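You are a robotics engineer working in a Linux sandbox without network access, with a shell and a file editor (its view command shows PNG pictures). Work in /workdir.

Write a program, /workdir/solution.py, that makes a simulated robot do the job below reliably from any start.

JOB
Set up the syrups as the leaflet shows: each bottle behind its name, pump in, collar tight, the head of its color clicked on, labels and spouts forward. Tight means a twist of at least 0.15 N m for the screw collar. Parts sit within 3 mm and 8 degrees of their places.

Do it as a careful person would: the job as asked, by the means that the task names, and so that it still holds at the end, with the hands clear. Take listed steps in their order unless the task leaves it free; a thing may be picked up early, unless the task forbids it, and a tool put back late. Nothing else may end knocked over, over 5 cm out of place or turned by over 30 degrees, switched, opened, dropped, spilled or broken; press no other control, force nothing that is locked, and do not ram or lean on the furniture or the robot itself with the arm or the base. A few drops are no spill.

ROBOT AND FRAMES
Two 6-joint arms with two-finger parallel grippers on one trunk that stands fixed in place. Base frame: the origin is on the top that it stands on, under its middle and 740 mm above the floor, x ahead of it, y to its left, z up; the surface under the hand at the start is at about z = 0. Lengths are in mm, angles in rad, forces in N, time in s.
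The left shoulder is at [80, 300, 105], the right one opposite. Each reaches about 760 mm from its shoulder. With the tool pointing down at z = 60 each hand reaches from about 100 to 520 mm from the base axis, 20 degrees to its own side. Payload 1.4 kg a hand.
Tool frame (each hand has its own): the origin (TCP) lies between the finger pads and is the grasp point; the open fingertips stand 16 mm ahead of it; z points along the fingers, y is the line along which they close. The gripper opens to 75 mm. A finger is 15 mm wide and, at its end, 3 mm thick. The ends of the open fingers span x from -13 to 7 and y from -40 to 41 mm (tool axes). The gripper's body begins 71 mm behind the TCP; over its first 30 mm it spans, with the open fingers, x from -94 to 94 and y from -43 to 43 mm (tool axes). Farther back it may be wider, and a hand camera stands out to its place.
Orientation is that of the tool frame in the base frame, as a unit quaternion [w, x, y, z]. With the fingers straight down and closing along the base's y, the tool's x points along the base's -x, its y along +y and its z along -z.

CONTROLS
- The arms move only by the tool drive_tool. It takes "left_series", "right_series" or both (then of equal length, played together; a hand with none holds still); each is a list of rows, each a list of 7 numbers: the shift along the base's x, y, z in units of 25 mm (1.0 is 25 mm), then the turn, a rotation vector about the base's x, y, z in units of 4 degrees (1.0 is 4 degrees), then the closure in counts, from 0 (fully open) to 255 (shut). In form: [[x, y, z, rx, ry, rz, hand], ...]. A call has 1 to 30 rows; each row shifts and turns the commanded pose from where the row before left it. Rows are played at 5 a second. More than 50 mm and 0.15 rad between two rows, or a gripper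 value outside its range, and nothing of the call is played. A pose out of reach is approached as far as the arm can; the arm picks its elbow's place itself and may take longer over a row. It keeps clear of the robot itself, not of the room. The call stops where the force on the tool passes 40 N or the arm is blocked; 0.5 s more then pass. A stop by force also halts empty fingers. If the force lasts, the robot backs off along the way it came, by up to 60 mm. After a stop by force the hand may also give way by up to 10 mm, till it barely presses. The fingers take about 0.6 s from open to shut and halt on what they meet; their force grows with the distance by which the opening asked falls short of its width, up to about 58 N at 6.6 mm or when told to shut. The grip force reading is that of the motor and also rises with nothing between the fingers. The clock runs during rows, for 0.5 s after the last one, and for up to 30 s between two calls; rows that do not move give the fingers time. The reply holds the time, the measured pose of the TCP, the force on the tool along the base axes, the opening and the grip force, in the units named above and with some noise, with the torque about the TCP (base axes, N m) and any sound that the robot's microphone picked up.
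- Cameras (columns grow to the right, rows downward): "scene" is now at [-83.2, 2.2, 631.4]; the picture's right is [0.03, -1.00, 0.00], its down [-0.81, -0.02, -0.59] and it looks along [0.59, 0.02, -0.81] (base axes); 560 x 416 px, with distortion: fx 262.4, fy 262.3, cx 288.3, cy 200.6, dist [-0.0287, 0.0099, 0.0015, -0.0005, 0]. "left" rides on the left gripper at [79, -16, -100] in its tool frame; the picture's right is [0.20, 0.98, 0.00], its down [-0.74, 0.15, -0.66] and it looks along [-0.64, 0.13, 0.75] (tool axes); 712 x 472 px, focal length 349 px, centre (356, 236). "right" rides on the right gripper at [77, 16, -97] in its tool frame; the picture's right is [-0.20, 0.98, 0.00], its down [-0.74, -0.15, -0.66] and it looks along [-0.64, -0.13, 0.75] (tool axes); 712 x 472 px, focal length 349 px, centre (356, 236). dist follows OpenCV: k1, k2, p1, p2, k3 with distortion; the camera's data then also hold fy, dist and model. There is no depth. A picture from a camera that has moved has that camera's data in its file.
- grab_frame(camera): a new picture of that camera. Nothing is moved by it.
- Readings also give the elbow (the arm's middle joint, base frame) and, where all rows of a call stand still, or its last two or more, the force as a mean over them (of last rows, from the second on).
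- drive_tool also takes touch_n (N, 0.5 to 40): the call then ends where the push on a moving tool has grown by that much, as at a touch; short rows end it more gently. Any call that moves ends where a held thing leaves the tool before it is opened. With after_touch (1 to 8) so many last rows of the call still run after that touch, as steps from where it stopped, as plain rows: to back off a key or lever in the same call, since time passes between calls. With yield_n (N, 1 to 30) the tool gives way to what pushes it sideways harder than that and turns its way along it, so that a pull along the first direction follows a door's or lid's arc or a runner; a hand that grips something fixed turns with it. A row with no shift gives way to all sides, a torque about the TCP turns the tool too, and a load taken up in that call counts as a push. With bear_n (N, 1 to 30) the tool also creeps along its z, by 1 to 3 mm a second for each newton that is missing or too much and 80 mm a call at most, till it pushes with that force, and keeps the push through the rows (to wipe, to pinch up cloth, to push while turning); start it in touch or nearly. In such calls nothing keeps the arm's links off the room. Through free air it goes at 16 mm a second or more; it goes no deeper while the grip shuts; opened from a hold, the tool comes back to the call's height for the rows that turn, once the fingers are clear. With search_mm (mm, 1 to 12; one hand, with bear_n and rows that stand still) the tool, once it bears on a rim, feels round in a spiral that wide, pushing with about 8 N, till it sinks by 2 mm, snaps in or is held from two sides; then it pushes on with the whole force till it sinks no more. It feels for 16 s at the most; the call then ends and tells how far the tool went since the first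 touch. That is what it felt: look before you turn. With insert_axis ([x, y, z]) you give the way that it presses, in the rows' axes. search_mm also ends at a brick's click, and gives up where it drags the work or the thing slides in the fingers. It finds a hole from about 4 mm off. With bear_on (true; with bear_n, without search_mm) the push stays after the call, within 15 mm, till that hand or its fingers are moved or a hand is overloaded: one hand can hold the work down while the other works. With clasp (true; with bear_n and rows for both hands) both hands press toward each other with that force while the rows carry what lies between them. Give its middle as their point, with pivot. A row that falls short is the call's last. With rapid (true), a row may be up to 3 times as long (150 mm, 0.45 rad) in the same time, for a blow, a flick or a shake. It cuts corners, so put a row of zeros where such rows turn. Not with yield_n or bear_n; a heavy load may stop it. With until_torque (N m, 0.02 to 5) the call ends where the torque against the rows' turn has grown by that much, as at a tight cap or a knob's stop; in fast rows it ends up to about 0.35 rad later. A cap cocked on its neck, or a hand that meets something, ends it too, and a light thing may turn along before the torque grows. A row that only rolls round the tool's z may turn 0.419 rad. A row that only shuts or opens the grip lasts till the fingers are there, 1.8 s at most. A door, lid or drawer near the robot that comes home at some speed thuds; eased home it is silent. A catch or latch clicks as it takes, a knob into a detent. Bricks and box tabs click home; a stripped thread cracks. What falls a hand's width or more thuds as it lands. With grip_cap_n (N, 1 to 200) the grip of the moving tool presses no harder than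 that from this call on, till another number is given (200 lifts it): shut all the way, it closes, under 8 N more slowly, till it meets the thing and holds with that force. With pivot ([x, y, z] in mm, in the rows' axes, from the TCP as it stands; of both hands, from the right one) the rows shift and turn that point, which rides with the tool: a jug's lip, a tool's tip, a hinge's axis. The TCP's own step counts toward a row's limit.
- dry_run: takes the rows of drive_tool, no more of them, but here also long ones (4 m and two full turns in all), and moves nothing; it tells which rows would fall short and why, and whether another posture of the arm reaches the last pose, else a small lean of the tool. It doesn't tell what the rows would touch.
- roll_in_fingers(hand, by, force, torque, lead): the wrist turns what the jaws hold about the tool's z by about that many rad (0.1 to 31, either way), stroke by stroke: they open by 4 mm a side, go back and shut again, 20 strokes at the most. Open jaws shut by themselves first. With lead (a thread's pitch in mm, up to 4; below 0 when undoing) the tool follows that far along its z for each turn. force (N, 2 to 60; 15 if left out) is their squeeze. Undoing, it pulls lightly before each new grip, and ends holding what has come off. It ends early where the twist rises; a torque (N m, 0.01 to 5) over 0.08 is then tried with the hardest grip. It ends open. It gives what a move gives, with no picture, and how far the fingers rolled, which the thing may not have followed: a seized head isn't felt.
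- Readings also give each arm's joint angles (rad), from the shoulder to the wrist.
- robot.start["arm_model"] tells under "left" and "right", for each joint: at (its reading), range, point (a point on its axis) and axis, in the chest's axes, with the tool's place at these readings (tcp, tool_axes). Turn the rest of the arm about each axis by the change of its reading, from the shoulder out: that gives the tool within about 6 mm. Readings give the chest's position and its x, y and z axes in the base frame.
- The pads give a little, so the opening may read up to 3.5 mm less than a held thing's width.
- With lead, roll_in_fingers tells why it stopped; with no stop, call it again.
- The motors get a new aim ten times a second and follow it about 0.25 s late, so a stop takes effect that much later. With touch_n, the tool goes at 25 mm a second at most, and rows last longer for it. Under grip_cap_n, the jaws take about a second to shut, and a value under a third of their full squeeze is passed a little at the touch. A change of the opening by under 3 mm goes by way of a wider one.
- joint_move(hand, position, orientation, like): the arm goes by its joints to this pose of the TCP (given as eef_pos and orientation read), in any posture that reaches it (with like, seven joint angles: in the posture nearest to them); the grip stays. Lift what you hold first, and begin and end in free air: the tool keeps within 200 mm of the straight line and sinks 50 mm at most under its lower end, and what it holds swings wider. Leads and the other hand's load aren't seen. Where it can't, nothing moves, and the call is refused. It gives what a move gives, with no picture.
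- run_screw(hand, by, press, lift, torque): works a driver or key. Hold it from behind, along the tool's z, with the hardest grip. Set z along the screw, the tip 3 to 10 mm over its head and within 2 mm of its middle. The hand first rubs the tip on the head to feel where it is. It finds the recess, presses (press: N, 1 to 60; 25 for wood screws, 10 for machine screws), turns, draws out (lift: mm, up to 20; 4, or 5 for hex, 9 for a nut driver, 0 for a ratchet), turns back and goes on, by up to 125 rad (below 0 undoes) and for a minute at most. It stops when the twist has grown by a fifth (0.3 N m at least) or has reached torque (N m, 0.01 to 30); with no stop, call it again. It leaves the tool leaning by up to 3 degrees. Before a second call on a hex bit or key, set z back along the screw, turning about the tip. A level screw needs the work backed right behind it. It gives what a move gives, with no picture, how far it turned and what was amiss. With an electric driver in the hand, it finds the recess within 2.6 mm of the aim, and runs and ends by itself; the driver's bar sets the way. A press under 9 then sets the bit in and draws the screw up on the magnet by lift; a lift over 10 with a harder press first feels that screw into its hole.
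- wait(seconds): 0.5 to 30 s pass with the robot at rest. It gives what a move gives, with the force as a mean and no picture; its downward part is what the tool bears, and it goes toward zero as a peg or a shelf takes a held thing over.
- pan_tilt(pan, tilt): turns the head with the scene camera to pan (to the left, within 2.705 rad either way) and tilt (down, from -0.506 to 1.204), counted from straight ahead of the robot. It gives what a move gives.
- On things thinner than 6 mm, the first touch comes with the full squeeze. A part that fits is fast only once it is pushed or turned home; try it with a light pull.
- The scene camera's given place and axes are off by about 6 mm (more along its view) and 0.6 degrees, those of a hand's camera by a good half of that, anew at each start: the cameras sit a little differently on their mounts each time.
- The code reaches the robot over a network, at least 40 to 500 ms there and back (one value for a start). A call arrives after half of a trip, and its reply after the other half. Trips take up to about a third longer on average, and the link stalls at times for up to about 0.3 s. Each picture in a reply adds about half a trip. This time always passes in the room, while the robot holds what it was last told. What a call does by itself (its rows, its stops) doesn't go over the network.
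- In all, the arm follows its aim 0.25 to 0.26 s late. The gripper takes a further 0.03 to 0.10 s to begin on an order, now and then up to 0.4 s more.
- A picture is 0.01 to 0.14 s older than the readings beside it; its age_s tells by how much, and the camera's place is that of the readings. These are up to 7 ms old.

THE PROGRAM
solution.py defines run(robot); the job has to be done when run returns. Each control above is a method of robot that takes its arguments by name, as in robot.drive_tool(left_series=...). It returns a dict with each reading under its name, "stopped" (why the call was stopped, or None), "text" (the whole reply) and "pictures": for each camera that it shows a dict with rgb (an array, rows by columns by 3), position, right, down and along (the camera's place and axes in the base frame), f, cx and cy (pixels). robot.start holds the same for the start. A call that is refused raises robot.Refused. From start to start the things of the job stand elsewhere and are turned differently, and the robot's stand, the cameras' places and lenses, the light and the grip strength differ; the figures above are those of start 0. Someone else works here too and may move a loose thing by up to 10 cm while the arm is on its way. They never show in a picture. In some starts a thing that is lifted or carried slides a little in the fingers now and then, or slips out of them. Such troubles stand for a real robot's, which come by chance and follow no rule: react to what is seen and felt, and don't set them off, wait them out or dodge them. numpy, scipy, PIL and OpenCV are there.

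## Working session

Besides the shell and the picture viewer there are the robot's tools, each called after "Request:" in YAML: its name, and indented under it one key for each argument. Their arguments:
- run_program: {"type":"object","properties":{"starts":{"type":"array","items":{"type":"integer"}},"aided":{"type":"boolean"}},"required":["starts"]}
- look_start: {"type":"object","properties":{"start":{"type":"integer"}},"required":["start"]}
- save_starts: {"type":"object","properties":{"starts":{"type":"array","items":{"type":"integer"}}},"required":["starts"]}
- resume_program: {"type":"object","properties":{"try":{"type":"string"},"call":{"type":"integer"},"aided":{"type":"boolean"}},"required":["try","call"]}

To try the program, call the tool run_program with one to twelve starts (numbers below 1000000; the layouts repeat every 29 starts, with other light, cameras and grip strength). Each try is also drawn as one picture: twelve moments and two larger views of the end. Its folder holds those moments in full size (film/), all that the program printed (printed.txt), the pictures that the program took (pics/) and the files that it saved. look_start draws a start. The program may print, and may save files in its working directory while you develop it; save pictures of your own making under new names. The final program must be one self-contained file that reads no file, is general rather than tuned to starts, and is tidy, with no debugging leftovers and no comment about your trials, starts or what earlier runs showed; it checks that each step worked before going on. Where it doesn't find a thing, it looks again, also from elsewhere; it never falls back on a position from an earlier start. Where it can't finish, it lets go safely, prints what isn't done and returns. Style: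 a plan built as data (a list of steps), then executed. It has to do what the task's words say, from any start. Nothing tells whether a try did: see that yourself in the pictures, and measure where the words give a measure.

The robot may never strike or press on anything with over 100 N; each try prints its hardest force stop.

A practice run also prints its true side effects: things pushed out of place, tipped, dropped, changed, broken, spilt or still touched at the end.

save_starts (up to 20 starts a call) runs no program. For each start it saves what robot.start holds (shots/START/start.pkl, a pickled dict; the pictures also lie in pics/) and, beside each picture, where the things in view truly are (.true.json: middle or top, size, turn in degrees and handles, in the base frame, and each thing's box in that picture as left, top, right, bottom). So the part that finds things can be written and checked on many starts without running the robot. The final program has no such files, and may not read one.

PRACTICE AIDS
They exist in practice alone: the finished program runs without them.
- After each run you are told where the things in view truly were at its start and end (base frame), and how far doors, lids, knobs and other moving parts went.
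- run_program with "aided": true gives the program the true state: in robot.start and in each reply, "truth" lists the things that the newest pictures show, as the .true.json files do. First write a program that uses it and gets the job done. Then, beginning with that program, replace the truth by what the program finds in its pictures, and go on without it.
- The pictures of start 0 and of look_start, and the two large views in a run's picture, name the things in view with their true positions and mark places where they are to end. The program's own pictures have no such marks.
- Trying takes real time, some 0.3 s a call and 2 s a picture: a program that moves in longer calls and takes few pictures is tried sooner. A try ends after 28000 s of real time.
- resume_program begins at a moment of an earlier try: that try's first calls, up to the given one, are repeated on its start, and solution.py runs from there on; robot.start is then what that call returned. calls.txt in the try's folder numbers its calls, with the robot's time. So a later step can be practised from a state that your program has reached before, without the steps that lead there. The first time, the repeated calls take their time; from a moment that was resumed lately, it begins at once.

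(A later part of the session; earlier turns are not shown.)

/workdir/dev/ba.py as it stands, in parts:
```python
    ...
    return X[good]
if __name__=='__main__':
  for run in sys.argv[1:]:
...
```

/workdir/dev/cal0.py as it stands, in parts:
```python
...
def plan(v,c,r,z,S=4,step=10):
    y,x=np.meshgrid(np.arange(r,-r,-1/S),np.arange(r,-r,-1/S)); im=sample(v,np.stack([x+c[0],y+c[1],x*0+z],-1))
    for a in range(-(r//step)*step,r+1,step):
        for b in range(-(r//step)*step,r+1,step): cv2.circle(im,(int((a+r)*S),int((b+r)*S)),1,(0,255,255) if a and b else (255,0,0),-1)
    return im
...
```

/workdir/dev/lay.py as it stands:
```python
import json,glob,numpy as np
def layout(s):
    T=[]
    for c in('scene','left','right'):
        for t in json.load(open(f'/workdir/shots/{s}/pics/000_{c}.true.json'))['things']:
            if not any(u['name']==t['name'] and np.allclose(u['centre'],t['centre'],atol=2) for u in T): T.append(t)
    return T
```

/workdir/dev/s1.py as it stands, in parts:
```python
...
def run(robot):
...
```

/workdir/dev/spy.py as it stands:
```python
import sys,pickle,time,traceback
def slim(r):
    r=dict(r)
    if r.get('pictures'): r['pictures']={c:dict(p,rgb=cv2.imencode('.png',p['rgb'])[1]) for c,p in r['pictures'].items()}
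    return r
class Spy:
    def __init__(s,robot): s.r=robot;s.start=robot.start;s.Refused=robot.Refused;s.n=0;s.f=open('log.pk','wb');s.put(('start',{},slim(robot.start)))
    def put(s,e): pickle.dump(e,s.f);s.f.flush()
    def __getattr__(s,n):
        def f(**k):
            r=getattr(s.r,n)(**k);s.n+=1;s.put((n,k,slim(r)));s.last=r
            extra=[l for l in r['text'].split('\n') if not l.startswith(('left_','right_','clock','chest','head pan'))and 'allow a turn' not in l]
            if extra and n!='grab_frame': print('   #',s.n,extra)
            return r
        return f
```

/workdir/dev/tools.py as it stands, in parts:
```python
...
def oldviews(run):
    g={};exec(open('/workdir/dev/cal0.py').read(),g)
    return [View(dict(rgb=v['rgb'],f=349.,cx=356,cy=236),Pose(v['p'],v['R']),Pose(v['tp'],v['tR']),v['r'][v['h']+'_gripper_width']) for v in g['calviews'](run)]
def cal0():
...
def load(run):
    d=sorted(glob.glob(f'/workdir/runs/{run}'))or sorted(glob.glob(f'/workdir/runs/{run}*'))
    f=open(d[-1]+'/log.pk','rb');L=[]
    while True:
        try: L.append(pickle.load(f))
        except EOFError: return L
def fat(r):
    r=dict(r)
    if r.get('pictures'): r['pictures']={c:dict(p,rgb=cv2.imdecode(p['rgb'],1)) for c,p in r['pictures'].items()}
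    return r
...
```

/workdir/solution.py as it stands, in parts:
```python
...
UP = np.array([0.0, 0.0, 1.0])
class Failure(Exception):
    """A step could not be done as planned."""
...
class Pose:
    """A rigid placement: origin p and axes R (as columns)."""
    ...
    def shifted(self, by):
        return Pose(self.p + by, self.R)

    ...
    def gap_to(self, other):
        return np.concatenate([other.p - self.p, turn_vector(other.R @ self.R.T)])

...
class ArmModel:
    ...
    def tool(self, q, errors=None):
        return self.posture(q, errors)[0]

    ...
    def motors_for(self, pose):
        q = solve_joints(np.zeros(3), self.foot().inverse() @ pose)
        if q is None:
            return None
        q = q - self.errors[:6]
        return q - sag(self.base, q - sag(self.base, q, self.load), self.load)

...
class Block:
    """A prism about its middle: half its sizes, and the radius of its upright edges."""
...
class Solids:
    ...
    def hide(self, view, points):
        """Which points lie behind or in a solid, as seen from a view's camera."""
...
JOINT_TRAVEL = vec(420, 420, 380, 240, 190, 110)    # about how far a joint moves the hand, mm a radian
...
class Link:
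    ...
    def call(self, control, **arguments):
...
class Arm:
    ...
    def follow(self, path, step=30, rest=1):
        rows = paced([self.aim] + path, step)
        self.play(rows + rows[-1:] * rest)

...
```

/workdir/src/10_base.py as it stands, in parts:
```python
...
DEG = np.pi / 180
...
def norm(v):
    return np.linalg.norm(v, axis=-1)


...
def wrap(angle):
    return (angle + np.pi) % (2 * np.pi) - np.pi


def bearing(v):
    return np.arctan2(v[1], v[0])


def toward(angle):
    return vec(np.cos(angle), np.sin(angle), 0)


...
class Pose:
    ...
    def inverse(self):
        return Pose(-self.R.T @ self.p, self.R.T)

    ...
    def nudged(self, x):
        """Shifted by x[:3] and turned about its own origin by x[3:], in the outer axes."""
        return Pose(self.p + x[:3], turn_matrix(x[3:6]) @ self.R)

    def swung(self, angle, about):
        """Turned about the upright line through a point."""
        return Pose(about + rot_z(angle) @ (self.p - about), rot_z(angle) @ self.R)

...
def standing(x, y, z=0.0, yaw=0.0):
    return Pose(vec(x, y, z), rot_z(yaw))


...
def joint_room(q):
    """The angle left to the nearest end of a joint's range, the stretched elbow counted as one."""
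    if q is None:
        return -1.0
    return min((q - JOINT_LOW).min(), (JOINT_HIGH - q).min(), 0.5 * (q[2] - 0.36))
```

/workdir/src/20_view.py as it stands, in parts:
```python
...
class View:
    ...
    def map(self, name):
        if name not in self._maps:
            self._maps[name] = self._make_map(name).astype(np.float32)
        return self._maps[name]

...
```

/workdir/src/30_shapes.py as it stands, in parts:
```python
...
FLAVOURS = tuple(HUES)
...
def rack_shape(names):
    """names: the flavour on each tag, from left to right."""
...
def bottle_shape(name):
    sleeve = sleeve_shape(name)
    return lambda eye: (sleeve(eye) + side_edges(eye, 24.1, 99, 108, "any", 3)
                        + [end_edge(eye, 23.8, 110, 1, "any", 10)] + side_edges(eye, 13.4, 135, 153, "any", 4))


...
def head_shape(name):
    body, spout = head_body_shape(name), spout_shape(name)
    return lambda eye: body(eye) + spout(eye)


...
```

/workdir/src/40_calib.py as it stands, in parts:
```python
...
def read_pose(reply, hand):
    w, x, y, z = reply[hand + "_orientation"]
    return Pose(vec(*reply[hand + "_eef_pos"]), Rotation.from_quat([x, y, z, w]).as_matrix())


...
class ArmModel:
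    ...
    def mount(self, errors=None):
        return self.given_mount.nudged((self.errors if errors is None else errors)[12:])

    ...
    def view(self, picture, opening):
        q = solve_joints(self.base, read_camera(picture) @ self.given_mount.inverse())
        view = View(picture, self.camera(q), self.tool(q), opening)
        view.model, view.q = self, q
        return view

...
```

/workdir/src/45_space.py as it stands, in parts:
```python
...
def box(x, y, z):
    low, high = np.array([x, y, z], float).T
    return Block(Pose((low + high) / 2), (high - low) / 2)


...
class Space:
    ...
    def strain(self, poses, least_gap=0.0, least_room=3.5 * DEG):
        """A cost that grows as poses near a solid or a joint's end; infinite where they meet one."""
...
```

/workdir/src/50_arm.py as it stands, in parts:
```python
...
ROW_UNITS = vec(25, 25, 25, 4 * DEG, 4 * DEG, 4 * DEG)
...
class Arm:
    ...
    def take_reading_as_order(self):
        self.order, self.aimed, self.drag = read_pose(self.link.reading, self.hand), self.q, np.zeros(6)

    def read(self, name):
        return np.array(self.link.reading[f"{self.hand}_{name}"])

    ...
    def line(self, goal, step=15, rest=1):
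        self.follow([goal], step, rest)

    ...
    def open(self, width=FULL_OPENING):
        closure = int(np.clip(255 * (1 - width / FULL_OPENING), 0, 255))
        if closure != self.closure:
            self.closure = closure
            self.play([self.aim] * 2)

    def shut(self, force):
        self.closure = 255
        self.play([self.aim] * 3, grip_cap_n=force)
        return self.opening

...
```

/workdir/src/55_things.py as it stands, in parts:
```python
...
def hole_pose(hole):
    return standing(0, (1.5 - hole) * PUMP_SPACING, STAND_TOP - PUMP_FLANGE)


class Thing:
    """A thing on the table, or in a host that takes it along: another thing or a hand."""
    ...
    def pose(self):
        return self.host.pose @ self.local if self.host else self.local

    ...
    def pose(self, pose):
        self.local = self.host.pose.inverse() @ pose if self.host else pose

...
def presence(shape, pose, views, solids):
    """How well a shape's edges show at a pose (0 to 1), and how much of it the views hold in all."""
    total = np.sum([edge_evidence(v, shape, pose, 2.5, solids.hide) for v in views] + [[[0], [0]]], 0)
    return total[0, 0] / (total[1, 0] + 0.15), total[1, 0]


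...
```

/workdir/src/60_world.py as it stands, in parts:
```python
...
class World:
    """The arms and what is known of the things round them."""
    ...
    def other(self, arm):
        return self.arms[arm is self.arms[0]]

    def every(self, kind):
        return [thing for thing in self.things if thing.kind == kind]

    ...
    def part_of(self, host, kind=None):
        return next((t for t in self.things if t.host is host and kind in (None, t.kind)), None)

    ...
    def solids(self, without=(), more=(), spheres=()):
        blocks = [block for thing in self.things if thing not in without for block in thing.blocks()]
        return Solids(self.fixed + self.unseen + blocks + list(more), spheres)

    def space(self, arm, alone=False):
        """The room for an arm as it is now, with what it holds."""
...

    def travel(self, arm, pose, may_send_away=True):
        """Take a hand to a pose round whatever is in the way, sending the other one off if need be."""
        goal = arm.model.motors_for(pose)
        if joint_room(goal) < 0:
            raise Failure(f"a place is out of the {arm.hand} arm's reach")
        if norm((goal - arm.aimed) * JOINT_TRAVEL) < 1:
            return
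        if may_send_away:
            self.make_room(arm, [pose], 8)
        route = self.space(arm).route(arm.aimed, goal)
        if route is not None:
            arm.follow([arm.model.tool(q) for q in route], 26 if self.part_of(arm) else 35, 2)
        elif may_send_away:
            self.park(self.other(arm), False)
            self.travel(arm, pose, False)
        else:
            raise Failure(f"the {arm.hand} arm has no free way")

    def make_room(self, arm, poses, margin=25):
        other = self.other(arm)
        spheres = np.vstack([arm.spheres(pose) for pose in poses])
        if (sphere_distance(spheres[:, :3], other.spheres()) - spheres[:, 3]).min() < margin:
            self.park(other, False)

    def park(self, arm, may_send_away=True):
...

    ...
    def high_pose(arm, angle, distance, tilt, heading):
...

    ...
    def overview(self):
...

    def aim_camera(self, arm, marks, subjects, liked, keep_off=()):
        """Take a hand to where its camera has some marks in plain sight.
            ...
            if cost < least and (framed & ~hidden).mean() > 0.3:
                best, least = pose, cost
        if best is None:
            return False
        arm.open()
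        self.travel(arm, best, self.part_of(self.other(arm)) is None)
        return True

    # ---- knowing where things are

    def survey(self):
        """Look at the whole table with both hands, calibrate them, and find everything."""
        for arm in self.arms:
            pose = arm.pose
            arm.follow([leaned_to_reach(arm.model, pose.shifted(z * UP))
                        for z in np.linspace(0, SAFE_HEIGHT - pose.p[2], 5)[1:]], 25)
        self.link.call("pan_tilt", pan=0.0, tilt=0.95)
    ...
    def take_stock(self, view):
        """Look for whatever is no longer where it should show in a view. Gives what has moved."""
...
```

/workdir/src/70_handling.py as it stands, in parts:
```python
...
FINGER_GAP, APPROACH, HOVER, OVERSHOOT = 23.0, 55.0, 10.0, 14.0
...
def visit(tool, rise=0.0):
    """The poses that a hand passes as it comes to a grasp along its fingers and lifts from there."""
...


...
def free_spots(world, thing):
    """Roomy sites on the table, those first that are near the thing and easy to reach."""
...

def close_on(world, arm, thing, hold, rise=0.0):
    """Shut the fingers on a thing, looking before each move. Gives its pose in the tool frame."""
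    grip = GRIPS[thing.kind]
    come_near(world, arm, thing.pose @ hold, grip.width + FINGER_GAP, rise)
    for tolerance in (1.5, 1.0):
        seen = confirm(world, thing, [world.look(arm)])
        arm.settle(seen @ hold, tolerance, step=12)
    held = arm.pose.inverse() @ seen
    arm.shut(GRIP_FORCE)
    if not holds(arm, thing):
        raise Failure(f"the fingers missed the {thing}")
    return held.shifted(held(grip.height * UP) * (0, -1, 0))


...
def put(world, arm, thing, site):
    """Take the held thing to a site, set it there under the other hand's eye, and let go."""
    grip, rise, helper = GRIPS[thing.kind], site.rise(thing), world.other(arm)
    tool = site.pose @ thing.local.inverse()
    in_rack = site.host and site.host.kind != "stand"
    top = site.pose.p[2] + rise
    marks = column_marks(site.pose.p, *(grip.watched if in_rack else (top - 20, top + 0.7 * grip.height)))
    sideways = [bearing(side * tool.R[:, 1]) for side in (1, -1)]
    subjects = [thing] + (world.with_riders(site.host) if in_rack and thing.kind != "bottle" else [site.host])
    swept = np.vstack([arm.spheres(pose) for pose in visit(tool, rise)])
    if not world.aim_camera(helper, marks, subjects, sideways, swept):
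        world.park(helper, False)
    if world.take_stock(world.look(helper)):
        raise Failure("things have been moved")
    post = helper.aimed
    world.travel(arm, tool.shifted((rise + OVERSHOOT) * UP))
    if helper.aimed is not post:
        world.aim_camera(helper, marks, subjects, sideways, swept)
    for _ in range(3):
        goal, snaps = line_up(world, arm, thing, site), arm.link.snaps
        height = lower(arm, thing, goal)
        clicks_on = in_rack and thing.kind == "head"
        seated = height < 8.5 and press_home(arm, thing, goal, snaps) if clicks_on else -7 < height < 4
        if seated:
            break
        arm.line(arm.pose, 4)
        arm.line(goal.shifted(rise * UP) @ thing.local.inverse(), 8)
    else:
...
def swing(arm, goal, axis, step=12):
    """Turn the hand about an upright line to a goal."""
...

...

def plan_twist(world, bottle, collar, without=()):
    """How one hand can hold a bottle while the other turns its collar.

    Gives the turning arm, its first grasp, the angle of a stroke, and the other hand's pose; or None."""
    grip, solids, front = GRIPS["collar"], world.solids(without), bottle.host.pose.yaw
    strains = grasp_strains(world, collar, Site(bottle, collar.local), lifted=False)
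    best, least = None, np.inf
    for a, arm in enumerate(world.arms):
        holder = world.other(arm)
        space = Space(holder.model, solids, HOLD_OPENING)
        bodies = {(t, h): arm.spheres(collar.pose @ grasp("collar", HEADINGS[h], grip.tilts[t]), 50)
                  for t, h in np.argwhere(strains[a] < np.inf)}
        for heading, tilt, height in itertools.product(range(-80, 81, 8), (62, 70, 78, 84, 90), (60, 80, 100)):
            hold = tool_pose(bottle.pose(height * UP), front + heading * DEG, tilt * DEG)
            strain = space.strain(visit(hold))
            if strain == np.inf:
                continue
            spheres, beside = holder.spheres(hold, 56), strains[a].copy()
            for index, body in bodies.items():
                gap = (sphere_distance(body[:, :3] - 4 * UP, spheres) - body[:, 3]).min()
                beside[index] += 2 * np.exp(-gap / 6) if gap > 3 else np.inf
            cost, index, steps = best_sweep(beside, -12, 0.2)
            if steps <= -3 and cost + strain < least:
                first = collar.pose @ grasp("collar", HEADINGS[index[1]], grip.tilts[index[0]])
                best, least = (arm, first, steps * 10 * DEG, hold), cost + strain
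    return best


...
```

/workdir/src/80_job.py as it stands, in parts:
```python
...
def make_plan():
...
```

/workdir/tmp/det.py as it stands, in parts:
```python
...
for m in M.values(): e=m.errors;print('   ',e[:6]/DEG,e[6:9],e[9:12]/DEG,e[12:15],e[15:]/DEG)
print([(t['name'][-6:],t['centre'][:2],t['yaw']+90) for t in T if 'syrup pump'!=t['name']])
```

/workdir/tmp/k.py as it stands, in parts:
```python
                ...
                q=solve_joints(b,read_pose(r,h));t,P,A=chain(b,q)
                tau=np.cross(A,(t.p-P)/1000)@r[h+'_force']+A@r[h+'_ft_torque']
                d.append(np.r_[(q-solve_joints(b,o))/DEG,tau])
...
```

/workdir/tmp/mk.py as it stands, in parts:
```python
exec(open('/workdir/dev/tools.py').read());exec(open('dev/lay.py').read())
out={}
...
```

```bash
cd /workdir; cat > dev/mock.py <<'EOF'
exec(open('/workdir/dev/tools.py').read());exec(open('/workdir/dev/lay.py').read())
import traceback
RK={**pickle.load(open('/workdir/tmp/rk0.pkl','rb')),**pickle.load(open('/workdir/tmp/rk1.pkl','rb'))}
class Fake:
    class Refused(Exception): pass
    def __init__(s,n):
        s.start=pickle.load(open(f'/workdir/shots/{n}/start.pkl','rb'));s.pose={h:read_pose(s.start,h) for h in('left','right')};s.w={h:75. for h in s.pose};s.t=0;s.calls=0;s.pics=0;s.rows=0
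    def reply(s):
        r=dict(clock=s.t,text='',stopped=None)
        for h,p in s.pose.items():
            x,y,z,w=Rotation.from_matrix(p.R).as_quat();r[h+'_eef_pos']=p.p;r[h+'_orientation']=[w,x,y,z];r[h+'_gripper_width']=s.w[h];r[h+'_ft_torque']=[0,0,.1];r[h+'_force']=[0,0,0]
        return r
    def drive_tool(s,**k):
        s.calls+=1
        for h in s.pose:
            for row in k.get(h+'_series',[]):
                d=np.array(row[:6])*ROW_UNITS
                if norm(d[:3])>50 or norm(d[3:])>.15: raise RuntimeError(f'row too long {d}')
                s.pose[h]=s.pose[h].nudged(d);s.w[h]=max(75*(1-row[6]/255),s.w[h]-20 if row[6]==255 and 'grip_cap_n' in k and row is k[h+'_series'][0] else s.w[h] if row[6]==255 else 0);s.t+=.2;s.rows+=1
        s.t+=.8
        return s.reply()
    def wait(s,seconds): s.t+=seconds;return s.reply()
def setup(world,n):
    T=layout(n)
    def add(kind,shape,p,yaw,fl=''):
        t=Thing(kind,shape,fl);t.pose=standing(p[0],p[1],0,yaw);world.things.append(t);return t
    rp,ry,lp,ly=RK[n]
    r=add('rack',rack_shape(FLAVOURS),rp,ry*DEG if abs(ry)>.5 else ry);r.names=FLAVOURS
    add('leaflet',leaflet_shape,lp,ly*DEG if abs(ly)>.5 else ly)
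    P=[t for t in T if t['name']=='syrup pump'];st=add('stand',stand_shape,np.mean([t['centre'] for t in P],0),(P[0]['yaw']+90)*DEG)
    assert len(P)==4
    for h in range(4): t=Thing('pump',pump_shape);t.host=st;t.local=hole_pose(h);world.things.append(t)
    H=[t for t in T if 'head' in t['name']];assert len(H)==4
    for f,t in zip(FLAVOURS,H): y=(t['yaw']+90)*DEG;add('head',head_shape(f),t['centre']+14*toward(y),y,f)
    for t in T:
        if 'collar' in t['name']: add('collar',collar_shape,t['centre'],0)
        for f in FLAVOURS:
            if f in t['name'] and 'head' not in t['name']: add('bottle',bottle_shape(f),t['centre'],(t['yaw']+90)*DEG,f)
    while len(world.every('collar'))<4:
        c=Thing('collar',collar_shape);c.pose=standing(250,-330);add('collar',collar_shape,free_spots(world,c)[0].pose.p,0)
    world.unseen=[box((world.the('leaflet').pose.p[0]+200,1200),(-900,900),(0,900))]
    for a in world.arms: world.open_views[a]=a.model.view(world.link.robot.start['pictures'][a.hand],75)
def mock(n,verbose=True):
    fake=Fake(n)
    def survey(w):
        for a in w.arms: fake.pose[a.hand]=w.high_pose(a,*REST)
        w.link.reading=fake.reply()
        for a in w.arms: a.take_reading_as_order()
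        w.unseen=[];setup(w,n);fake.world=w
    def look(w,*a): fake.pics+=1
    World.survey=survey;World.look=World.overview=look;World.take_stock=lambda *a:[];World.find_front=lambda *a:0
    g=globals()
    def lower(arm,thing,goal): arm.line(goal@thing.local.inverse(),4);return 0
    def screw(arm,collar,first,stroke):
        swing(arm,first.swung(stroke,collar.pose.p),collar.pose.p);print('      twist',arm.hand,'tilt %.0f'%(np.arccos(-first.R[2,2])/DEG),'from %.0f'%(wrap(bearing(first.R[:,1])-np.pi/2)/DEG),'stroke %.0f'%(stroke/DEG),'| hold',desc(fake.world.other(arm).pose))
    def desc(p): return '%s head %.0f tilt %.0f'%(p.p.round(),wrap(bearing(p.R[:,1])-np.pi/2)/DEG,np.arccos(-p.R[2,2])/DEG)
    if 'take0' not in g: g['take0']=take;g['let_go0']=let_go;g['aim0']=World.aim_camera
    def take_(w,a,t,h): print('      take',t,a.hand,desc(t.pose@h));take0(w,a,t,h)
    def let_go_(a,w): print('      leave',a.hand,desc(a.pose),'room %.0f'%(joint_room(a.q)/DEG));let_go0(a,w)
    def aim(w,a,marks,s,liked,*r):
        ok=aim0(w,a,marks,s,liked,*r);c=a.pose@a.model.mount();d=marks.mean(0)-c.p
        print('      aim',a.hand,ok,'dist %.0f off %.0f elev %.0f'%(norm(d),abs(wrap(bearing(d)-np.array(liked))).min()/DEG,np.arcsin(-d[2]/norm(d))/DEG));return ok
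    World.aim_camera=aim
    g.update(confirm=lambda w,t,v:t.pose,measure_hold=lambda *a:None,measure_site=lambda w,s,v:s.pose,lower=lower,press_home=lambda *a:True,holds=lambda *a:True,height_over_seat=lambda *a:0,screw_down=screw,take=take_,let_go=let_go_,TRIES=2)
    t=time.time();run(fake);print('START',n,'clock %.0f'%fake.t,'calls',fake.calls,'pics',fake.pics,'cpu %.0f'%(time.time()-t))
if __name__=='__main__':
    for n in map(int,sys.argv[1:]):
        try: mock(n)
        except Exception: traceback.print_exc(file=sys.stdout)
EOF
python - <<'EOF'
import pickle
exec(open('/workdir/dev/lay.py').read())
print(pickle.load(open('/workdir/tmp/rk0.pkl','rb')))
print([t['name'] for t in layout(0)])
EOF
export OMP_NUM_THREADS=1; timeout 550 python -u dev/mock.py 0
```

```text
{0: (array([ 3.37451863e+02,  1.03931777e+01, -1.34581451e-01]), np.float64(-0.0028633680070104077), array([503.67627383,  39.875949  ,   1.60521843]), np.float64(-0.0008092668967768203)), 2: (array([334.19837284,  61.5902225 ,   8.38092392]), np.float64(0.0025182245474593902), array([497.4801644 ,  57.46562462,   7.39017005]), np.float64(-0.0389514214189572)), 4: (array([280.78700963,  57.82637352,  -3.00899106]), np.float64(0.00013512354019237313), array([443.54350756,  87.41761904,  -1.95155649]), np.float64(0.002211634732650441)), 6: (array([ 2.78312921e+02, -4.66298768e+01,  4.35060139e-02]), np.float64(-0.0020381412867056443), array([442.48305582, -16.86316601,   0.4670079 ]), np.float64(-0.0030793730996479573)), 8: (array([381.20079976, -45.16729272,   4.86657826]), np.float64(0.00039022648554703127), array([551.92932523, -18.17129639,   4.1143446 ]), np.float64(0.0009945257350922618)), 10: (array([385.46194301, -43.53489858,   1.34255976]), np.float64(-0.011787788719956446), array([550.12831941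, -10.82950497,   1.27001113]), np.float64(-0.0036624037634122807)), 12: (array([286.38092479,  17.26516089,  -1.82170901]), np.float64(-0.0017596641516447714), array([4.47219146e+02, 7.61455084e+01, 6.24961374e-02]), np.float64(0.008120943042951237)), 14: (array([392.38715165, -43.30647517,  -2.39054947]), np.float64(-0.0006604675037204213), array([556.29257625, -13.51282796,  -1.34064613]), np.float64(0.00415070128807857)), 16: (array([ 369.4570324 , -142.52299817,   -7.72447455]), np.float64(0.004410337942967018), array([ 522.46062206, -115.00627785,   -5.30806838]), np.float64(0.014229493602491964)), 18: (array([383.83374094, -35.67997362,  -2.59053092]), np.float64(0.006917298675194694), array([527.07967449,  -2.34485198,  -1.47583391]), np.float64(0.008984985427522336)), 20: (array([282.3470424 , -41.6030204 ,  -8.61517463]), np.float64(-0.00652110631235034), array([435.6216045 ,  -0.93771445,  -7.09233652]), np.float64(-0.011168686814930929)), 22: (array([392.86347536,  13.21019013,  -3.66139984]), np.float64(-0.010445618949445477), array([5.40211634e+02, 4.62889811e+01, 1.66698380e-01]), np.float64(-0.06356860980147767)), 24: (array([ 3.37062534e+02, -4.15445245e+01, -3.76470553e-02]), np.float64(-0.012392251598319384), array([502.43061357,  28.09990294,   1.99970781]), np.float64(-0.011403004668268291)), 26: (array([385.2851101 , -42.70958197,   2.0722615 ]), np.float64(-4.084753058617656e-05), array([542.10624394, -40.94827372,   3.44463515]), np.float64(-0.021336026362567033)), 28: (array([381.60231094,   6.4697062 ,  -3.34045344]), np.float64(0.0022563720113413887), array([533.52261141,  32.0986682 ,  -0.99319444]), np.float64(0.016423899524939486))}
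['lemon syrup bottle', 'syrup pump', 'raspberry syrup bottle', 'syrup pump', 'mint syrup bottle', 'syrup pump', 'lavender syrup bottle', 'syrup pump', 'screw collar', 'pump head', 'screw collar', 'pump head', 'screw collar', 'pump head', 'screw collar', 'pump head']
      take lavender bottle right [331. 251. 143.] head 39 tilt 61
Could not stand the lavender bottle behind its name: the left arm has no free way.
Could not stand the lavender bottle behind its name: the left arm has no free way.
      aim left True dist 238 off 0 elev 9
      leave right [374. 279. 148.] head 58 tilt 63 room 16
      take mint bottle right [446. 218. 143.] head 53 tilt 68
      aim left True dist 188 off 4 elev -5
      leave right [339. -29. 161.] head 50 tilt 69 room 38
Done: stand the mint bottle behind its name.
      take raspberry bottle left [471. 335. 143.] head -22 tilt 54
      aim right True dist 311 off 32 elev -2
      leave left [338.  49. 160.] head 1 tilt 55 room 45
Done: stand the raspberry bottle behind its name.
      take lemon bottle left [400. 411. 143.] head -7 tilt 54
      aim right True dist 311 off 25 elev 9
      leave left [337. 128. 159.] head -10 tilt 54 room 47
Done: stand the lemon bottle behind its name.
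Could not turn the lavender label forward: the lavender bottle is not in its cup.
      aim left True dist 309 off 3 elev 10
      aim right True dist 206 off 11 elev 19
Done: turn the mint label forward.
      aim left True dist 239 off 10 elev 9
      aim right True dist 253 off 6 elev 15
Done: turn the raspberry label forward.
      aim left True dist 189 off 5 elev -2
      aim right True dist 239 off 9 elev -2
Done: turn the lemon label forward.
Could not turn the lavender label forward: the lavender bottle is not in its cup.
Could not put a pump into the lavender bottle: the lavender bottle is not in its cup.
      take pump right [ 475. -253.  152.] head 9 tilt 54
      aim left True dist 239 off 6 elev 9
      leave right [335. -27. 189.] head 42 tilt 55 room 47
Done: put a pump into the mint bottle.
      take pump right [ 499. -296.  152.] head -1 tilt 54
      aim left True dist 241 off 6 elev 9
      leave right [335.  53. 189.] head 42 tilt 55 room 41
Done: put a pump into the raspberry bottle.
      take pump right [ 524. -340.  152.] head -1 tilt 66
      aim left True dist 240 off 5 elev -5
      leave right [337. 132. 188.] head 29 tilt 66 room 38
Done: put a pump into the lemon bottle.
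Could not put a pump into the lavender bottle: the lavender bottle is not in its cup.
Could not slip a collar over the lavender pump: the lavender bottle is not in its cup.
      take collar right [ 378. -304.   19.] head 0 tilt 39
      aim left True dist 239 off 6 elev -5
      leave right [337. -29. 183.] head 41 tilt 40 room 39
Done: slip a collar over the mint pump.
      take collar left [ 214. -110.   19.] head -70 tilt 31
      aim right True dist 238 off 48 elev 13
      leave left [337.  50. 183.] head -42 tilt 31 room 34
Done: slip a collar over the raspberry pump.
      take collar left [ 429. -158.   19.] head -90 tilt 47
      aim right True dist 309 off 4 elev -5
      leave left [337. 129. 184.] head -30 tilt 47 room 48
Done: slip a collar over the lemon pump.
Could not slip a collar over the lavender pump: the lavender bottle is not in its cup.
Could not screw the lavender collar tight: the lavender bottle is not in its cup.
      twist left tilt 31 from -19 stroke -70 | hold [337. -29. 116.] head 16 tilt 90
Done: screw the mint collar tight.
      twist left tilt 39 from -41 stroke -50 | hold [338.  50. 116.] head 0 tilt 90
Done: screw the raspberry collar tight.
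      twist right tilt 47 from 79 stroke -60 | hold [339. 130.  96.] head -63 tilt 84
Done: screw the lemon collar tight.
Could not screw the lavender collar tight: the lavender bottle is not in its cup.
Could not bring the lavender label back to the front: the lavender bottle is not in its cup.
      aim left True dist 309 off 17 elev -5
      aim right True dist 239 off 3 elev 24
Done: bring the mint label back to the front.
      aim left True dist 241 off 10 elev 9
      aim right True dist 295 off 15 elev 19
Done: bring the raspberry label back to the front.
      aim left True dist 189 off 5 elev -2
      aim right True dist 239 off 8 elev -2
Done: bring the lemon label back to the front.
Could not bring the lavender label back to the front: the lavender bottle is not in its cup.
Could not click the lavender head on: the lavender bottle is not in its cup.
      take mint head right [ 204. -169.   22.] head 93 tilt 47
      aim left True dist 238 off 21 elev 10
      leave right [336. -27. 224.] head 0 tilt 46 room 28
Done: click the mint head on.
      take raspberry head left [165. 106.  22.] head -135 tilt 39
      aim right True dist 309 off 33 elev -17
      leave left [338.  49. 226.] head 1 tilt 41 room 23
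Done: click the raspberry head on.
      take lemon head left [172.   5.  22.] head -43 tilt 39
      aim right True dist 377 off 14 elev -14
      leave left [339. 131. 225.] head -39 tilt 40 room 34
Done: click the lemon head on.
Could not click the lavender head on: the lavender bottle is not in its cup.
Could not see that the lavender spout and label face forward: the lavender bottle is not in its cup.
      aim left True dist 239 off 8 elev -2
      aim right True dist 235 off 7 elev 8
      aim left True dist 239 off 5 elev -20
      aim right True dist 189 off 8 elev -20
Done: see that the mint spout and label face forward.
      aim left True dist 241 off 8 elev -2
      aim right True dist 239 off 10 elev -5
      aim left True dist 239 off 4 elev -17
      aim right True dist 238 off 5 elev -20
Done: see that the raspberry spout and label face forward.
      aim left True dist 189 off 5 elev -2
      aim right True dist 241 off 10 elev -5
      aim left True dist 189 off 4 elev -17
      aim right True dist 277 off 5 elev -30
Done: see that the lemon spout and label face forward.
Could not see that the lavender spout and label face forward: the lavender bottle is not in its cup.
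Not done: stand the lavender bottle behind its name.
Not done: turn the lavender label forward.
Not done: put a pump into the lavender bottle.
Not done: slip a collar over the lavender pump.
Not done: screw the lavender collar tight.
Not done: bring the lavender label back to the front.
Not done: click the lavender head on.
Not done: see that the lavender spout and label face forward.
START 0 clock 730 calls 357 pics 183 cpu 80
```

```bash
cd /workdir; python - <<'EOF'
import re
p='src/60_world.py';s=open(p).read()
old=s[s.index("        best, least = None, np.inf\n        for cost, framed, pose"):s.index("    # ---- knowing where things are")]
new='''        best = []
        for cost, framed, pose in sorted(options, key=lambda option: option[0]):
            if len(best) == 6 and cost >= best[-1][0]:
                break
            hidden = screens.hide(SimpleNamespace(camera=pose @ mount, arms=keep_off), marks)
            cost += 4 * (framed & hidden).mean() + 2 * space.strain([pose], 14)
            if cost < np.inf and (framed & ~hidden).mean() > 0.3:
                best = sorted(best + [(cost, pose)], key=lambda option: option[0])[:6]
        arm.open()
        return any(self.fly(arm, pose) for _, pose in best[:1] + best[2::3])

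'''
s=s.replace(old,new)
old=s[s.index("    def travel("):s.index("    def make_room")]
new='''    def fly(self, arm, pose):
        """Take a hand to a pose round whatever is in the way. Gives whether there was a way."""
        goal = arm.model.motors_for(pose)
        if joint_room(goal) < 0:
            return False
        if norm((goal - arm.aimed) * JOINT_TRAVEL) < 1:
            return True
        route = self.space(arm).route(arm.aimed, goal)
        if route is not None:
            arm.follow([arm.model.tool(q) for q in route], 26 if self.part_of(arm) else 35, 2)
        return route is not None

    def travel(self, arm, pose, may_send_away=True):
        """Take a hand to a pose, sending the other one off if need be."""
        if may_send_away:
            self.make_room(arm, [pose], 8)
            if self.fly(arm, pose):
                return
            self.park(self.other(arm), False)
        if not self.fly(arm, pose):
            raise Failure(f"the {arm.hand} arm has no free way")

'''
s=s.replace(old,new)
open(p,'w').write(s)
p='src/70_handling.py';s=open(p).read()
old=s[s.index("    if not world.aim_camera(helper, marks, subjects, sideways, swept):"):s.index("    for _ in range(3):\n        goal, snaps")]
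new='''    posted = world.aim_camera(helper, marks, subjects, sideways, swept)
    if world.take_stock(world.look(helper) if posted else world.overview()):
        raise Failure("things have been moved")
    post = helper.aimed
    world.travel(arm, tool.shifted((rise + OVERSHOOT) * UP))
    if not posted or helper.aimed is not post:
        if not world.aim_camera(helper, marks, subjects, sideways, swept):
            world.make_room(arm, visit(tool, rise))
'''
s=s.replace(old,new)
open(p,'w').write(s)
EOF
cat > dev/full.py <<'EOF'
import base64,zlib
RESUME=None
def P_(p): return (p.p,p.R)
def dump_state(w,plan):
    T=w.things
    return dict(call=SPY.n,start={k:v for k,v in START.items() if k not in('truth','pictures')},pics={c:dict(p,rgb=None) for c,p in START['pictures'].items()},
      arms=[dict(errors=a.model.errors.copy(),load=a.model.load,closure=a.closure,order=P_(a.order),aimed=a.aimed,drag=a.drag) for a in w.arms],
      things=[dict({k:v for k,v in t.__dict__.items() if k not in('shape','host','local')},local=P_(t.local),host=None if t.host is None else (T+w.arms).index(t.host)) for t in T],
      cam=P_(w.head_camera_error),unseen=[(P_(b.pose),b.half) for b in w.unseen],plan=[(s.stage,s.flavour,s.tries) for s in plan])
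def load_state(S,robot):
    st=dict(S['start'],pictures={c:dict(p,rgb=np.zeros((472,712,3),np.uint8)) for c,p in S['pics'].items()});robot.start=st
    w=World(robot)
    for a,d in zip(w.arms,S['arms']):
        a.model.errors=d['errors'].copy();a.model.load=d['load'];a.closure=d['closure'];a.order=Pose(*d['order']);a.aimed=d['aimed'];a.drag=d['drag']
        w.open_views[a]=a.model.view(st['pictures'][a.hand],75)
    for d in S['things']:
        k,f=d['kind'],d['flavour'];sh=globals()[k+'_shape']
        t=Thing(k,sh(f) if f else sh(d['names']) if k=='rack' else sh,f);t.__dict__.update(d);t.local=Pose(*d['local']);w.things.append(t)
    for t in w.things: t.host=None if t.host is None else (w.things+w.arms)[t.host]
    w.head_camera_error=Pose(*S['cam']);w.unseen=[Block(Pose(*p),h) for p,h in S['unseen']]
    steps={(s.stage,s.flavour):s for s in make_plan()};plan=[]
    for a,b,c in S['plan']: steps[a,b].tries=c;plan.append(steps[a,b])
    return w,plan,st
def desc(p): return '%s h%.0f t%.0f'%(p.p.round(),wrap(bearing(p.R[:,1])-np.pi/2)/DEG,np.arccos(-p.R[2,2])/DEG)
def G_(a,b): g=a.gap_to(b);return '%s %s'%(g[:3].round(1),(g[3:]/DEG).round(1))
MID={'bottle':(0,0,77.5),'pump':(0,0,85),'collar':(0,0,10),'head':(-14,0,12)}
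def true_(t,pose=None):
    pose=pose or t.pose
    if t.kind not in MID: return ''
    c=pose(MID[t.kind]);C=[u for r in SPY.truths[-2:] for u in r if u['name'].endswith(t.kind)]
    if not C: return ''
    u=min(C,key=lambda u:norm(c-u['centre']))
    return '[err %s tilt %.1f/%.1f yaw %.0f/%.0f]'%((c-u['centre']).round(1),pose.lean/DEG,u.get('tilt',0),pose.yaw/DEG,wrap((u['yaw']+90)*DEG)/DEG)
def instrument():
    g=globals()
    def hook(owner,name):
        def deco(f):
            old=g[name] if owner is None else getattr(owner,name)
            def new(*a,**k): return f(old,*a,**k)
            if owner is None: g[name]=new
            else: setattr(owner,name,new)
        return deco
    def say(*a): print('   ',SPY.n,*a)
    @hook(None,'confirm')
    def _(old,w,t,v):
        b=t.pose;r=old(w,t,v);say('confirm',t,G_(b,r),true_(t,r));return r
    @hook(None,'close_on')
    def _(old,w,a,t,h,*x):
        say('close_on',t,a.hand,desc(t.pose@h));r=old(w,a,t,h,*x);say('closed',a.opening,G_(t.pose@h,a.pose));return r
    @hook(None,'measure_hold')
    def _(old,w,a,t,v):
        b=t.pose;r=old(w,a,t,v);say('hold',t,G_(b,t.pose),'pres',[np.round(presence(t.shape,t.pose,[x],w.solids([t])),2).tolist() for x in v],true_(t));return r
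    @hook(None,'measure_site')
    def _(old,w,s,v):
        r=old(w,s,v);say('site',G_(s.pose,r),true_(s.host,s.host.pose.shifted(r.p-s.pose.p)));return r
    @hook(None,'lower')
    def _(old,a,t,goal):
        say('lower from',G_(goal,t.pose),a.hand,desc(a.pose));r=old(a,t,goal);say('lowered %.1f'%r,G_(goal,t.pose),'lag',G_(a.aim,a.pose),a.read('force'));return r
    @hook(None,'press_home')
    def _(old,a,t,goal,s):
        r=old(a,t,goal,s);say('pressed',r,G_(goal,t.pose),'lag',G_(a.aim,a.pose),a.read('force'));return r
    @hook(None,'swing')
    def _(old,a,*x,**k):
        r=old(a,*x,**k);say('swing',a.hand,desc(a.pose),'w',a.opening,'lag',G_(a.aim,a.pose),a.read('force'),a.read('ft_torque').tolist());return r
    @hook(None,'height_over_seat')
    def _(old,w,p,v):
        r=old(w,p,v);say('over seat',p,round(r,1),true_(p));return r
    @hook(None,'plan_twist')
    def _(old,*x):
        r=old(*x);say('twist plan',r and (r[0].hand,desc(r[1]),round(r[2]/DEG),desc(r[3])));return r
    @hook(World,'find_front')
    def _(old,w,t,v):
        r=old(w,t,v)
        if t.kind in('head','bottle'): say('front',t,round(t.pose.yaw/DEG,1),'doubt',round(r/DEG),true_(t))
        return r
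    @hook(World,'aim_camera')
    def _(old,w,a,marks,s,liked,*r):
        ok=old(w,a,marks,s,liked,*r);c=a.pose@a.model.mount();d=marks.mean(0)-c.p
        say('aim',a.hand,ok,'dist %.0f off %.0f elev %.0f'%(norm(d),abs(wrap(bearing(d)-np.array(liked))).min()/DEG,np.arcsin(-d[2]/norm(d))/DEG));return ok
    @hook(World,'survey')
    def _(old,w):
        r=old(w)
        for t in w.things: say(t,t.pose.p.round(1),round(t.pose.yaw/DEG,1),true_(t))
        return r
    @hook(None,'execute')
    def _(old,w,plan):
        for s in plan:
            def act(w,f,s=s,do=s.action):
                s.tries-=1;SPY.put(('state',{},dump_state(w,[s]+plan)));s.tries+=1
                print('>>',SPY.n,'t=%.0f cpu=%.0f'%(w.link.reading['clock'],time.process_time()),s.text);return do(w,f)
            s.action=act
        return old(w,plan)
run0=run
def run(robot):
    global SPY,START,make_plan
    out=sys.stdout;sys.stdout=open("out.txt","w",buffering=1);np.set_printoptions(suppress=True,linewidth=200,precision=1)
    SPY=Spy(robot);START=robot.start;instrument()
    try:
        if RESUME:
            S=pickle.loads(zlib.decompress(base64.b64decode(RESUME)));w,plan,START=load_state(S,SPY);SPY.n=S['call'];w.link.call('wait',seconds=.5)
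            w.survey=lambda:None;make_plan=lambda:plan[:STEPS];globals()['World']=lambda r:w
        run0(SPY)
    except Exception: traceback.print_exc(file=sys.stdout);traceback.print_exc(file=out)
    sys.stdout.flush();print(*[l for l in open('out.txt') if l.startswith(('Could','Not','All','The '))][:8],sep='',file=out)
EOF
sed -i "s/s.n=0;s.f=open/s.n=0;s.truths=[];s.f=open/; s/s.last=r$/s.last=r\n            if n=='grab_frame' and r.get('truth'): s.truths=s.truths[-3:]+[r['truth']]/" dev/spy.py
cat > dev/mk.py <<'EOF'
import sys,glob,pickle,base64,zlib
src=''.join(open(f).read() for f in sorted(glob.glob('/workdir/src/*.py')))
if sys.argv[1:]!=['final']:
    src+='\n'+open('/workdir/dev/spy.py').read()+open('/workdir/dev/full.py').read()
    if len(sys.argv)>2:
        exec(open('/workdir/dev/tools.py').read())
        S=[r for n,k,r in load(sys.argv[1]) if n=='state' and r['call']==int(sys.argv[2])][-1]
        src+='RESUME=%r\nSTEPS=%s\n'%(base64.b64encode(zlib.compress(pickle.dumps(S))),sys.argv[3] if len(sys.argv)>3 else 99)
open('/workdir/solution.py','w').write(src)
EOF
python dev/mk.py; python -c "exec(open('solution.py').read())"
export OMP_NUM_THREADS=1; (nohup python -u dev/mock.py $(seq 0 28) > tmp/mock.txt 2>&1 &)
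```

```text
(no output)
```

Request:
run_program:
  starts: [0,3,14,20]
  aided: true

```text
start 0: the program ran to its end; ended at 2693 s after 1583 calls; force stops 0; side effects: none; picture: runs/020_start0/film.png
truly, at the start (base frame, mm): lemon syrup bottle middle [402.0, 411.0, 78.0], turned -87.0 degrees; syrup pump middle [476.0, -253.0, 94.0], turned -61.0 degrees; raspberry syrup bottle middle [473.0, 334.0, 78.0], turned -112.0 degrees; syrup pump middle [501.0, -296.0, 94.0], turned -61.0 degrees; mint syrup bottle middle [447.0, 219.0, 78.0], turned -87.0 degrees; syrup pump middle [525.0, -340.0, 94.0], turned -61.0 degrees; lavender syrup bottle middle [332.0, 252.0, 78.0], turned 129.0 degrees; syrup pump middle [550.0, -383.0, 94.0], turned -61.0 degrees; screw collar middle [215.0, -112.0, 10.0], turned -125.0 degrees; pump head middle [160.0, 4.0, 12.0], turned -93.0 degrees; screw collar middle [429.0, -160.0, 10.0], turned -122.0 degrees; pump head middle [173.0, 114.0, 12.0], turned 135.0 degrees; screw collar middle [380.0, -304.0, 10.0], turned -56.0 degrees; pump head middle [205.0, -181.0, 12.0], turned 3.0 degrees; screw collar middle [313.0, -440.0, 10.0], turned -109.0 degrees; pump head middle [223.0, 26.0, 12.0], turned 6.0 degrees
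truly, at the end (base frame, mm): lemon syrup bottle middle [334.0, 129.0, 94.0], turned -91.0 degrees; syrup pump middle [335.0, -109.0, 130.0], turned -32.0 degrees; raspberry syrup bottle middle [335.0, 49.0, 94.0], turned -89.0 degrees; syrup pump middle [335.0, -29.0, 130.0], turned -25.0 degrees; mint syrup bottle middle [335.0, -30.0, 94.0], turned -89.0 degrees; syrup pump middle [335.0, 50.0, 130.0], turned -19.0 degrees; lavender syrup bottle middle [334.0, -109.0, 94.0], turned -88.0 degrees; syrup pump middle [334.0, 130.0, 130.0], turned -21.0 degrees; screw collar middle [335.0, 49.0, 168.0], turned -108.0 degrees; pump head middle [320.0, 130.0, 215.0], turned -89.0 degrees; screw collar middle [334.0, 129.0, 168.0], turned -81.0 degrees; pump head middle [321.0, 50.0, 215.0], turned -89.0 degrees; screw collar middle [334.0, -109.0, 168.0], turned -35.0 degrees; pump head middle [321.0, -30.0, 215.0], turned -89.0 degrees; screw collar middle [335.0, -30.0, 168.0], turned -81.0 degrees; pump head middle [321.0, -109.0, 215.0], turned -90.0 degrees
Could not slip a collar over the mint pump: the fingers missed the collar.
Could not slip a collar over the mint pump: the fingers missed the collar.
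Could not screw the mint collar tight: the left arm stopped: out of reach.
All four syrups are set up.

start 3: the program ran to its end; ended at 1357 s after 1211 calls; force stops 0; side effects: none; picture: runs/020_start3/film.png
truly, at the start (base frame, mm): lemon syrup bottle middle [540.0, 361.0, 78.0], turned -71.0 degrees; syrup pump middle [573.0, -323.0, 94.0], turned -94.0 degrees; raspberry syrup bottle middle [396.0, 218.0, 78.0], turned -114.0 degrees; syrup pump middle [570.0, -373.0, 94.0], turned -94.0 degrees; mint syrup bottle middle [503.0, 95.0, 78.0], turned -83.0 degrees; syrup pump middle [566.0, -423.0, 94.0], turned -94.0 degrees; lavender syrup bottle middle [386.0, 135.0, 78.0], turned 73.0 degrees; syrup pump middle [563.0, -473.0, 94.0], turned -94.0 degrees; screw collar middle [313.0, -310.0, 10.0], turned -119.0 degrees; pump head middle [236.0, -136.0, 12.0], turned -33.0 degrees; screw collar middle [428.0, -306.0, 10.0], turned -76.0 degrees; pump head middle [245.0, 57.0, 12.0], turned -74.0 degrees; pump head middle [227.0, -253.0, 12.0], turned -20.0 degrees; screw collar middle [422.0, -461.0, 10.0], turned -100.0 degrees; pump head middle [247.0, -20.0, 12.0], turned -118.0 degrees; drying stand middle [568.0, -398.0, 68.0], turned -94.0 degrees
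truly, at the end (base frame, mm): lemon syrup bottle middle [540.0, 361.0, 78.0], turned -71.0 degrees; syrup pump middle [573.0, -323.0, 94.0], turned -94.0 degrees; raspberry syrup bottle middle [396.0, 218.0, 78.0], turned -114.0 degrees; syrup pump middle [570.0, -373.0, 94.0], turned -94.0 degrees; mint syrup bottle middle [503.0, 95.0, 78.0], turned -83.0 degrees; syrup pump middle [566.0, -423.0, 94.0], turned -94.0 degrees; lavender syrup bottle middle [384.0, -211.0, 94.0], turned -52.0 degrees; syrup pump middle [563.0, -473.0, 94.0], turned -94.0 degrees; screw collar middle [313.0, -310.0, 10.0], turned -119.0 degrees; pump head middle [236.0, -136.0, 12.0], turned -33.0 degrees; screw collar middle [428.0, -306.0, 10.0], turned -76.0 degrees; pump head middle [245.0, 57.0, 12.0], turned -74.0 degrees; screw collar middle [287.0, -455.0, 10.0], turned -120.0 degrees; pump head middle [227.0, -253.0, 12.0], turned -20.0 degrees; screw collar middle [422.0, -461.0, 10.0], turned -100.0 degrees; pump head middle [247.0, -20.0, 12.0], turned -118.0 degrees
Could not stand the lavender bottle behind its name: the rack is not where it should be.
Could not recover: the right arm has no free way.
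Could not stand the lavender bottle behind its name: the rack is not where it should be.
Could not recover: the right arm has no free way.
Could not stand the lavender bottle behind its name: the rack is not where it should be.
Could not recover: the right arm has no free way.
Could not stand the lavender bottle behind its name: the rack is not where it should be.
Could not recover: the right arm has no free way.

start 14: the program ran to its end; ended at 2672 s after 1576 calls; force stops 0; side effects: none; picture: runs/020_start14/film.png
truly, at the start (base frame, mm): lemon syrup bottle middle [443.0, 365.0, 78.0], turned -97.0 degrees; syrup pump middle [517.0, -304.0, 94.0], turned -102.0 degrees; raspberry syrup bottle middle [488.0, 261.0, 78.0], turned -68.0 degrees; syrup pump middle [507.0, -353.0, 94.0], turned -102.0 degrees; mint syrup bottle middle [497.0, 109.0, 78.0], turned -94.0 degrees; syrup pump middle [496.0, -402.0, 94.0], turned -102.0 degrees; lavender syrup bottle middle [376.0, 234.0, 78.0], turned -174.0 degrees; syrup pump middle [485.0, -451.0, 94.0], turned -102.0 degrees; screw collar middle [380.0, -247.0, 10.0], turned 13.0 degrees; pump head middle [224.0, -89.0, 12.0], turned -99.0 degrees; screw collar middle [499.0, -212.0, 10.0], turned -64.0 degrees; pump head middle [167.0, 1.0, 12.0], turned 145.0 degrees; screw collar middle [264.0, -337.0, 10.0], turned 118.0 degrees; pump head middle [244.0, -211.0, 12.0], turned -46.0 degrees; screw collar middle [328.0, -408.0, 10.0], turned -81.0 degrees; pump head middle [264.0, 78.0, 12.0], turned -154.0 degrees
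truly, at the end (base frame, mm): lemon syrup bottle middle [385.0, 80.0, 94.0], turned -90.0 degrees; syrup pump middle [385.0, 80.0, 130.0], turned -75.0 degrees; raspberry syrup bottle middle [385.0, 1.0, 94.0], turned -91.0 degrees; syrup pump middle [385.0, 0.0, 130.0], turned -66.0 degrees; mint syrup bottle middle [384.0, -81.0, 94.0], turned -90.0 degrees; syrup pump middle [384.0, -159.0, 130.0], turned -72.0 degrees; lavender syrup bottle middle [385.0, -159.0, 94.0], turned -90.0 degrees; syrup pump middle [384.0, -81.0, 130.0], turned -45.0 degrees; screw collar middle [385.0, 1.0, 168.0], turned 7.0 degrees; pump head middle [371.0, 80.0, 215.0], turned -89.0 degrees; screw collar middle [385.0, 80.0, 168.0], turned 61.0 degrees; pump head middle [371.0, 0.0, 215.0], turned -90.0 degrees; screw collar middle [384.0, -81.0, 168.0], turned -179.0 degrees; pump head middle [370.0, -81.0, 215.0], turned -90.0 degrees; screw collar middle [385.0, -159.0, 168.0], turned -59.0 degrees; pump head middle [370.0, -159.0, 215.0], turned -89.0 degrees
Could not screw the raspberry collar tight: the right arm has no free way.
All four syrups are set up.

start 20: the program ran to its end; ended at 3580 s after 2453 calls; force stops 0; side effects: none; picture: runs/020_start20/film.png
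truly, at the start (base frame, mm): lemon syrup bottle middle [457.0, 429.0, 78.0], turned -124.0 degrees; syrup pump middle [401.0, -289.0, 94.0], turned -68.0 degrees; raspberry syrup bottle middle [319.0, 322.0, 78.0], turned -87.0 degrees; syrup pump middle [421.0, -336.0, 94.0], turned -68.0 degrees; mint syrup bottle middle [394.0, 137.0, 78.0], turned 9.0 degrees; syrup pump middle [440.0, -382.0, 94.0], turned -68.0 degrees; lavender syrup bottle middle [243.0, 198.0, 78.0], turned -70.0 degrees; syrup pump middle [459.0, -428.0, 94.0], turned -68.0 degrees; screw collar middle [290.0, -245.0, 10.0], turned -115.0 degrees; pump head middle [169.0, -80.0, 12.0], turned -106.0 degrees; screw collar middle [171.0, -316.0, 10.0], turned -88.0 degrees; pump head middle [103.0, 52.0, 12.0], turned -83.0 degrees; screw collar middle [309.0, -377.0, 10.0], turned -67.0 degrees; pump head middle [139.0, -148.0, 12.0], turned -21.0 degrees; screw collar middle [228.0, -453.0, 10.0], turned -97.0 degrees; pump head middle [175.0, -13.0, 12.0], turned -97.0 degrees
truly, at the end (base frame, mm): lemon syrup bottle middle [280.0, 80.0, 94.0], turned -95.0 degrees; syrup pump middle [266.0, -160.0, 130.0], turned -39.0 degrees; raspberry syrup bottle middle [275.0, 0.0, 94.0], turned -94.0 degrees; syrup pump middle [271.0, -80.0, 130.0], turned -28.0 degrees; mint syrup bottle middle [270.0, -80.0, 94.0], turned -94.0 degrees; syrup pump middle [275.0, 0.0, 130.0], turned -14.0 degrees; lavender syrup bottle middle [265.0, -160.0, 94.0], turned -93.0 degrees; syrup pump middle [281.0, 80.0, 130.0], turned -9.0 degrees; screw collar middle [275.0, 0.0, 168.0], turned -135.0 degrees; pump head middle [169.0, -80.0, 12.0], turned -106.0 degrees; screw collar middle [280.0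, 80.0, 168.0], turned -68.0 degrees; pump head middle [378.0, -113.0, 9.0], turned -64.0 degrees; screw collar middle [265.0, -160.0, 168.0], turned -55.0 degrees; pump head middle [139.0, -148.0, 12.0], turned -21.0 degrees; screw collar middle [270.0, -80.0, 168.0], turned -7.0 degrees; pump head middle [252.0, -160.0, 215.0], turned -89.0 degrees
Could not stand the lavender bottle behind its name: the right arm stopped: stopped in row 8 (right hand): the held thing left the tool; the commanded pose is now the measured one.
Could not screw the mint collar tight: the collar is not where it should be.
The raspberry head has been moved.
Could not screw the mint collar tight: the hands cannot both get at the mint bottle.
Could not screw the mint collar tight: the hands cannot both get at the mint bottle.
Could not screw the mint collar tight: the hands cannot both get at the mint bottle.
Could not screw the mint collar tight: the hands cannot both get at the mint bottle.
The rack has been moved.
```

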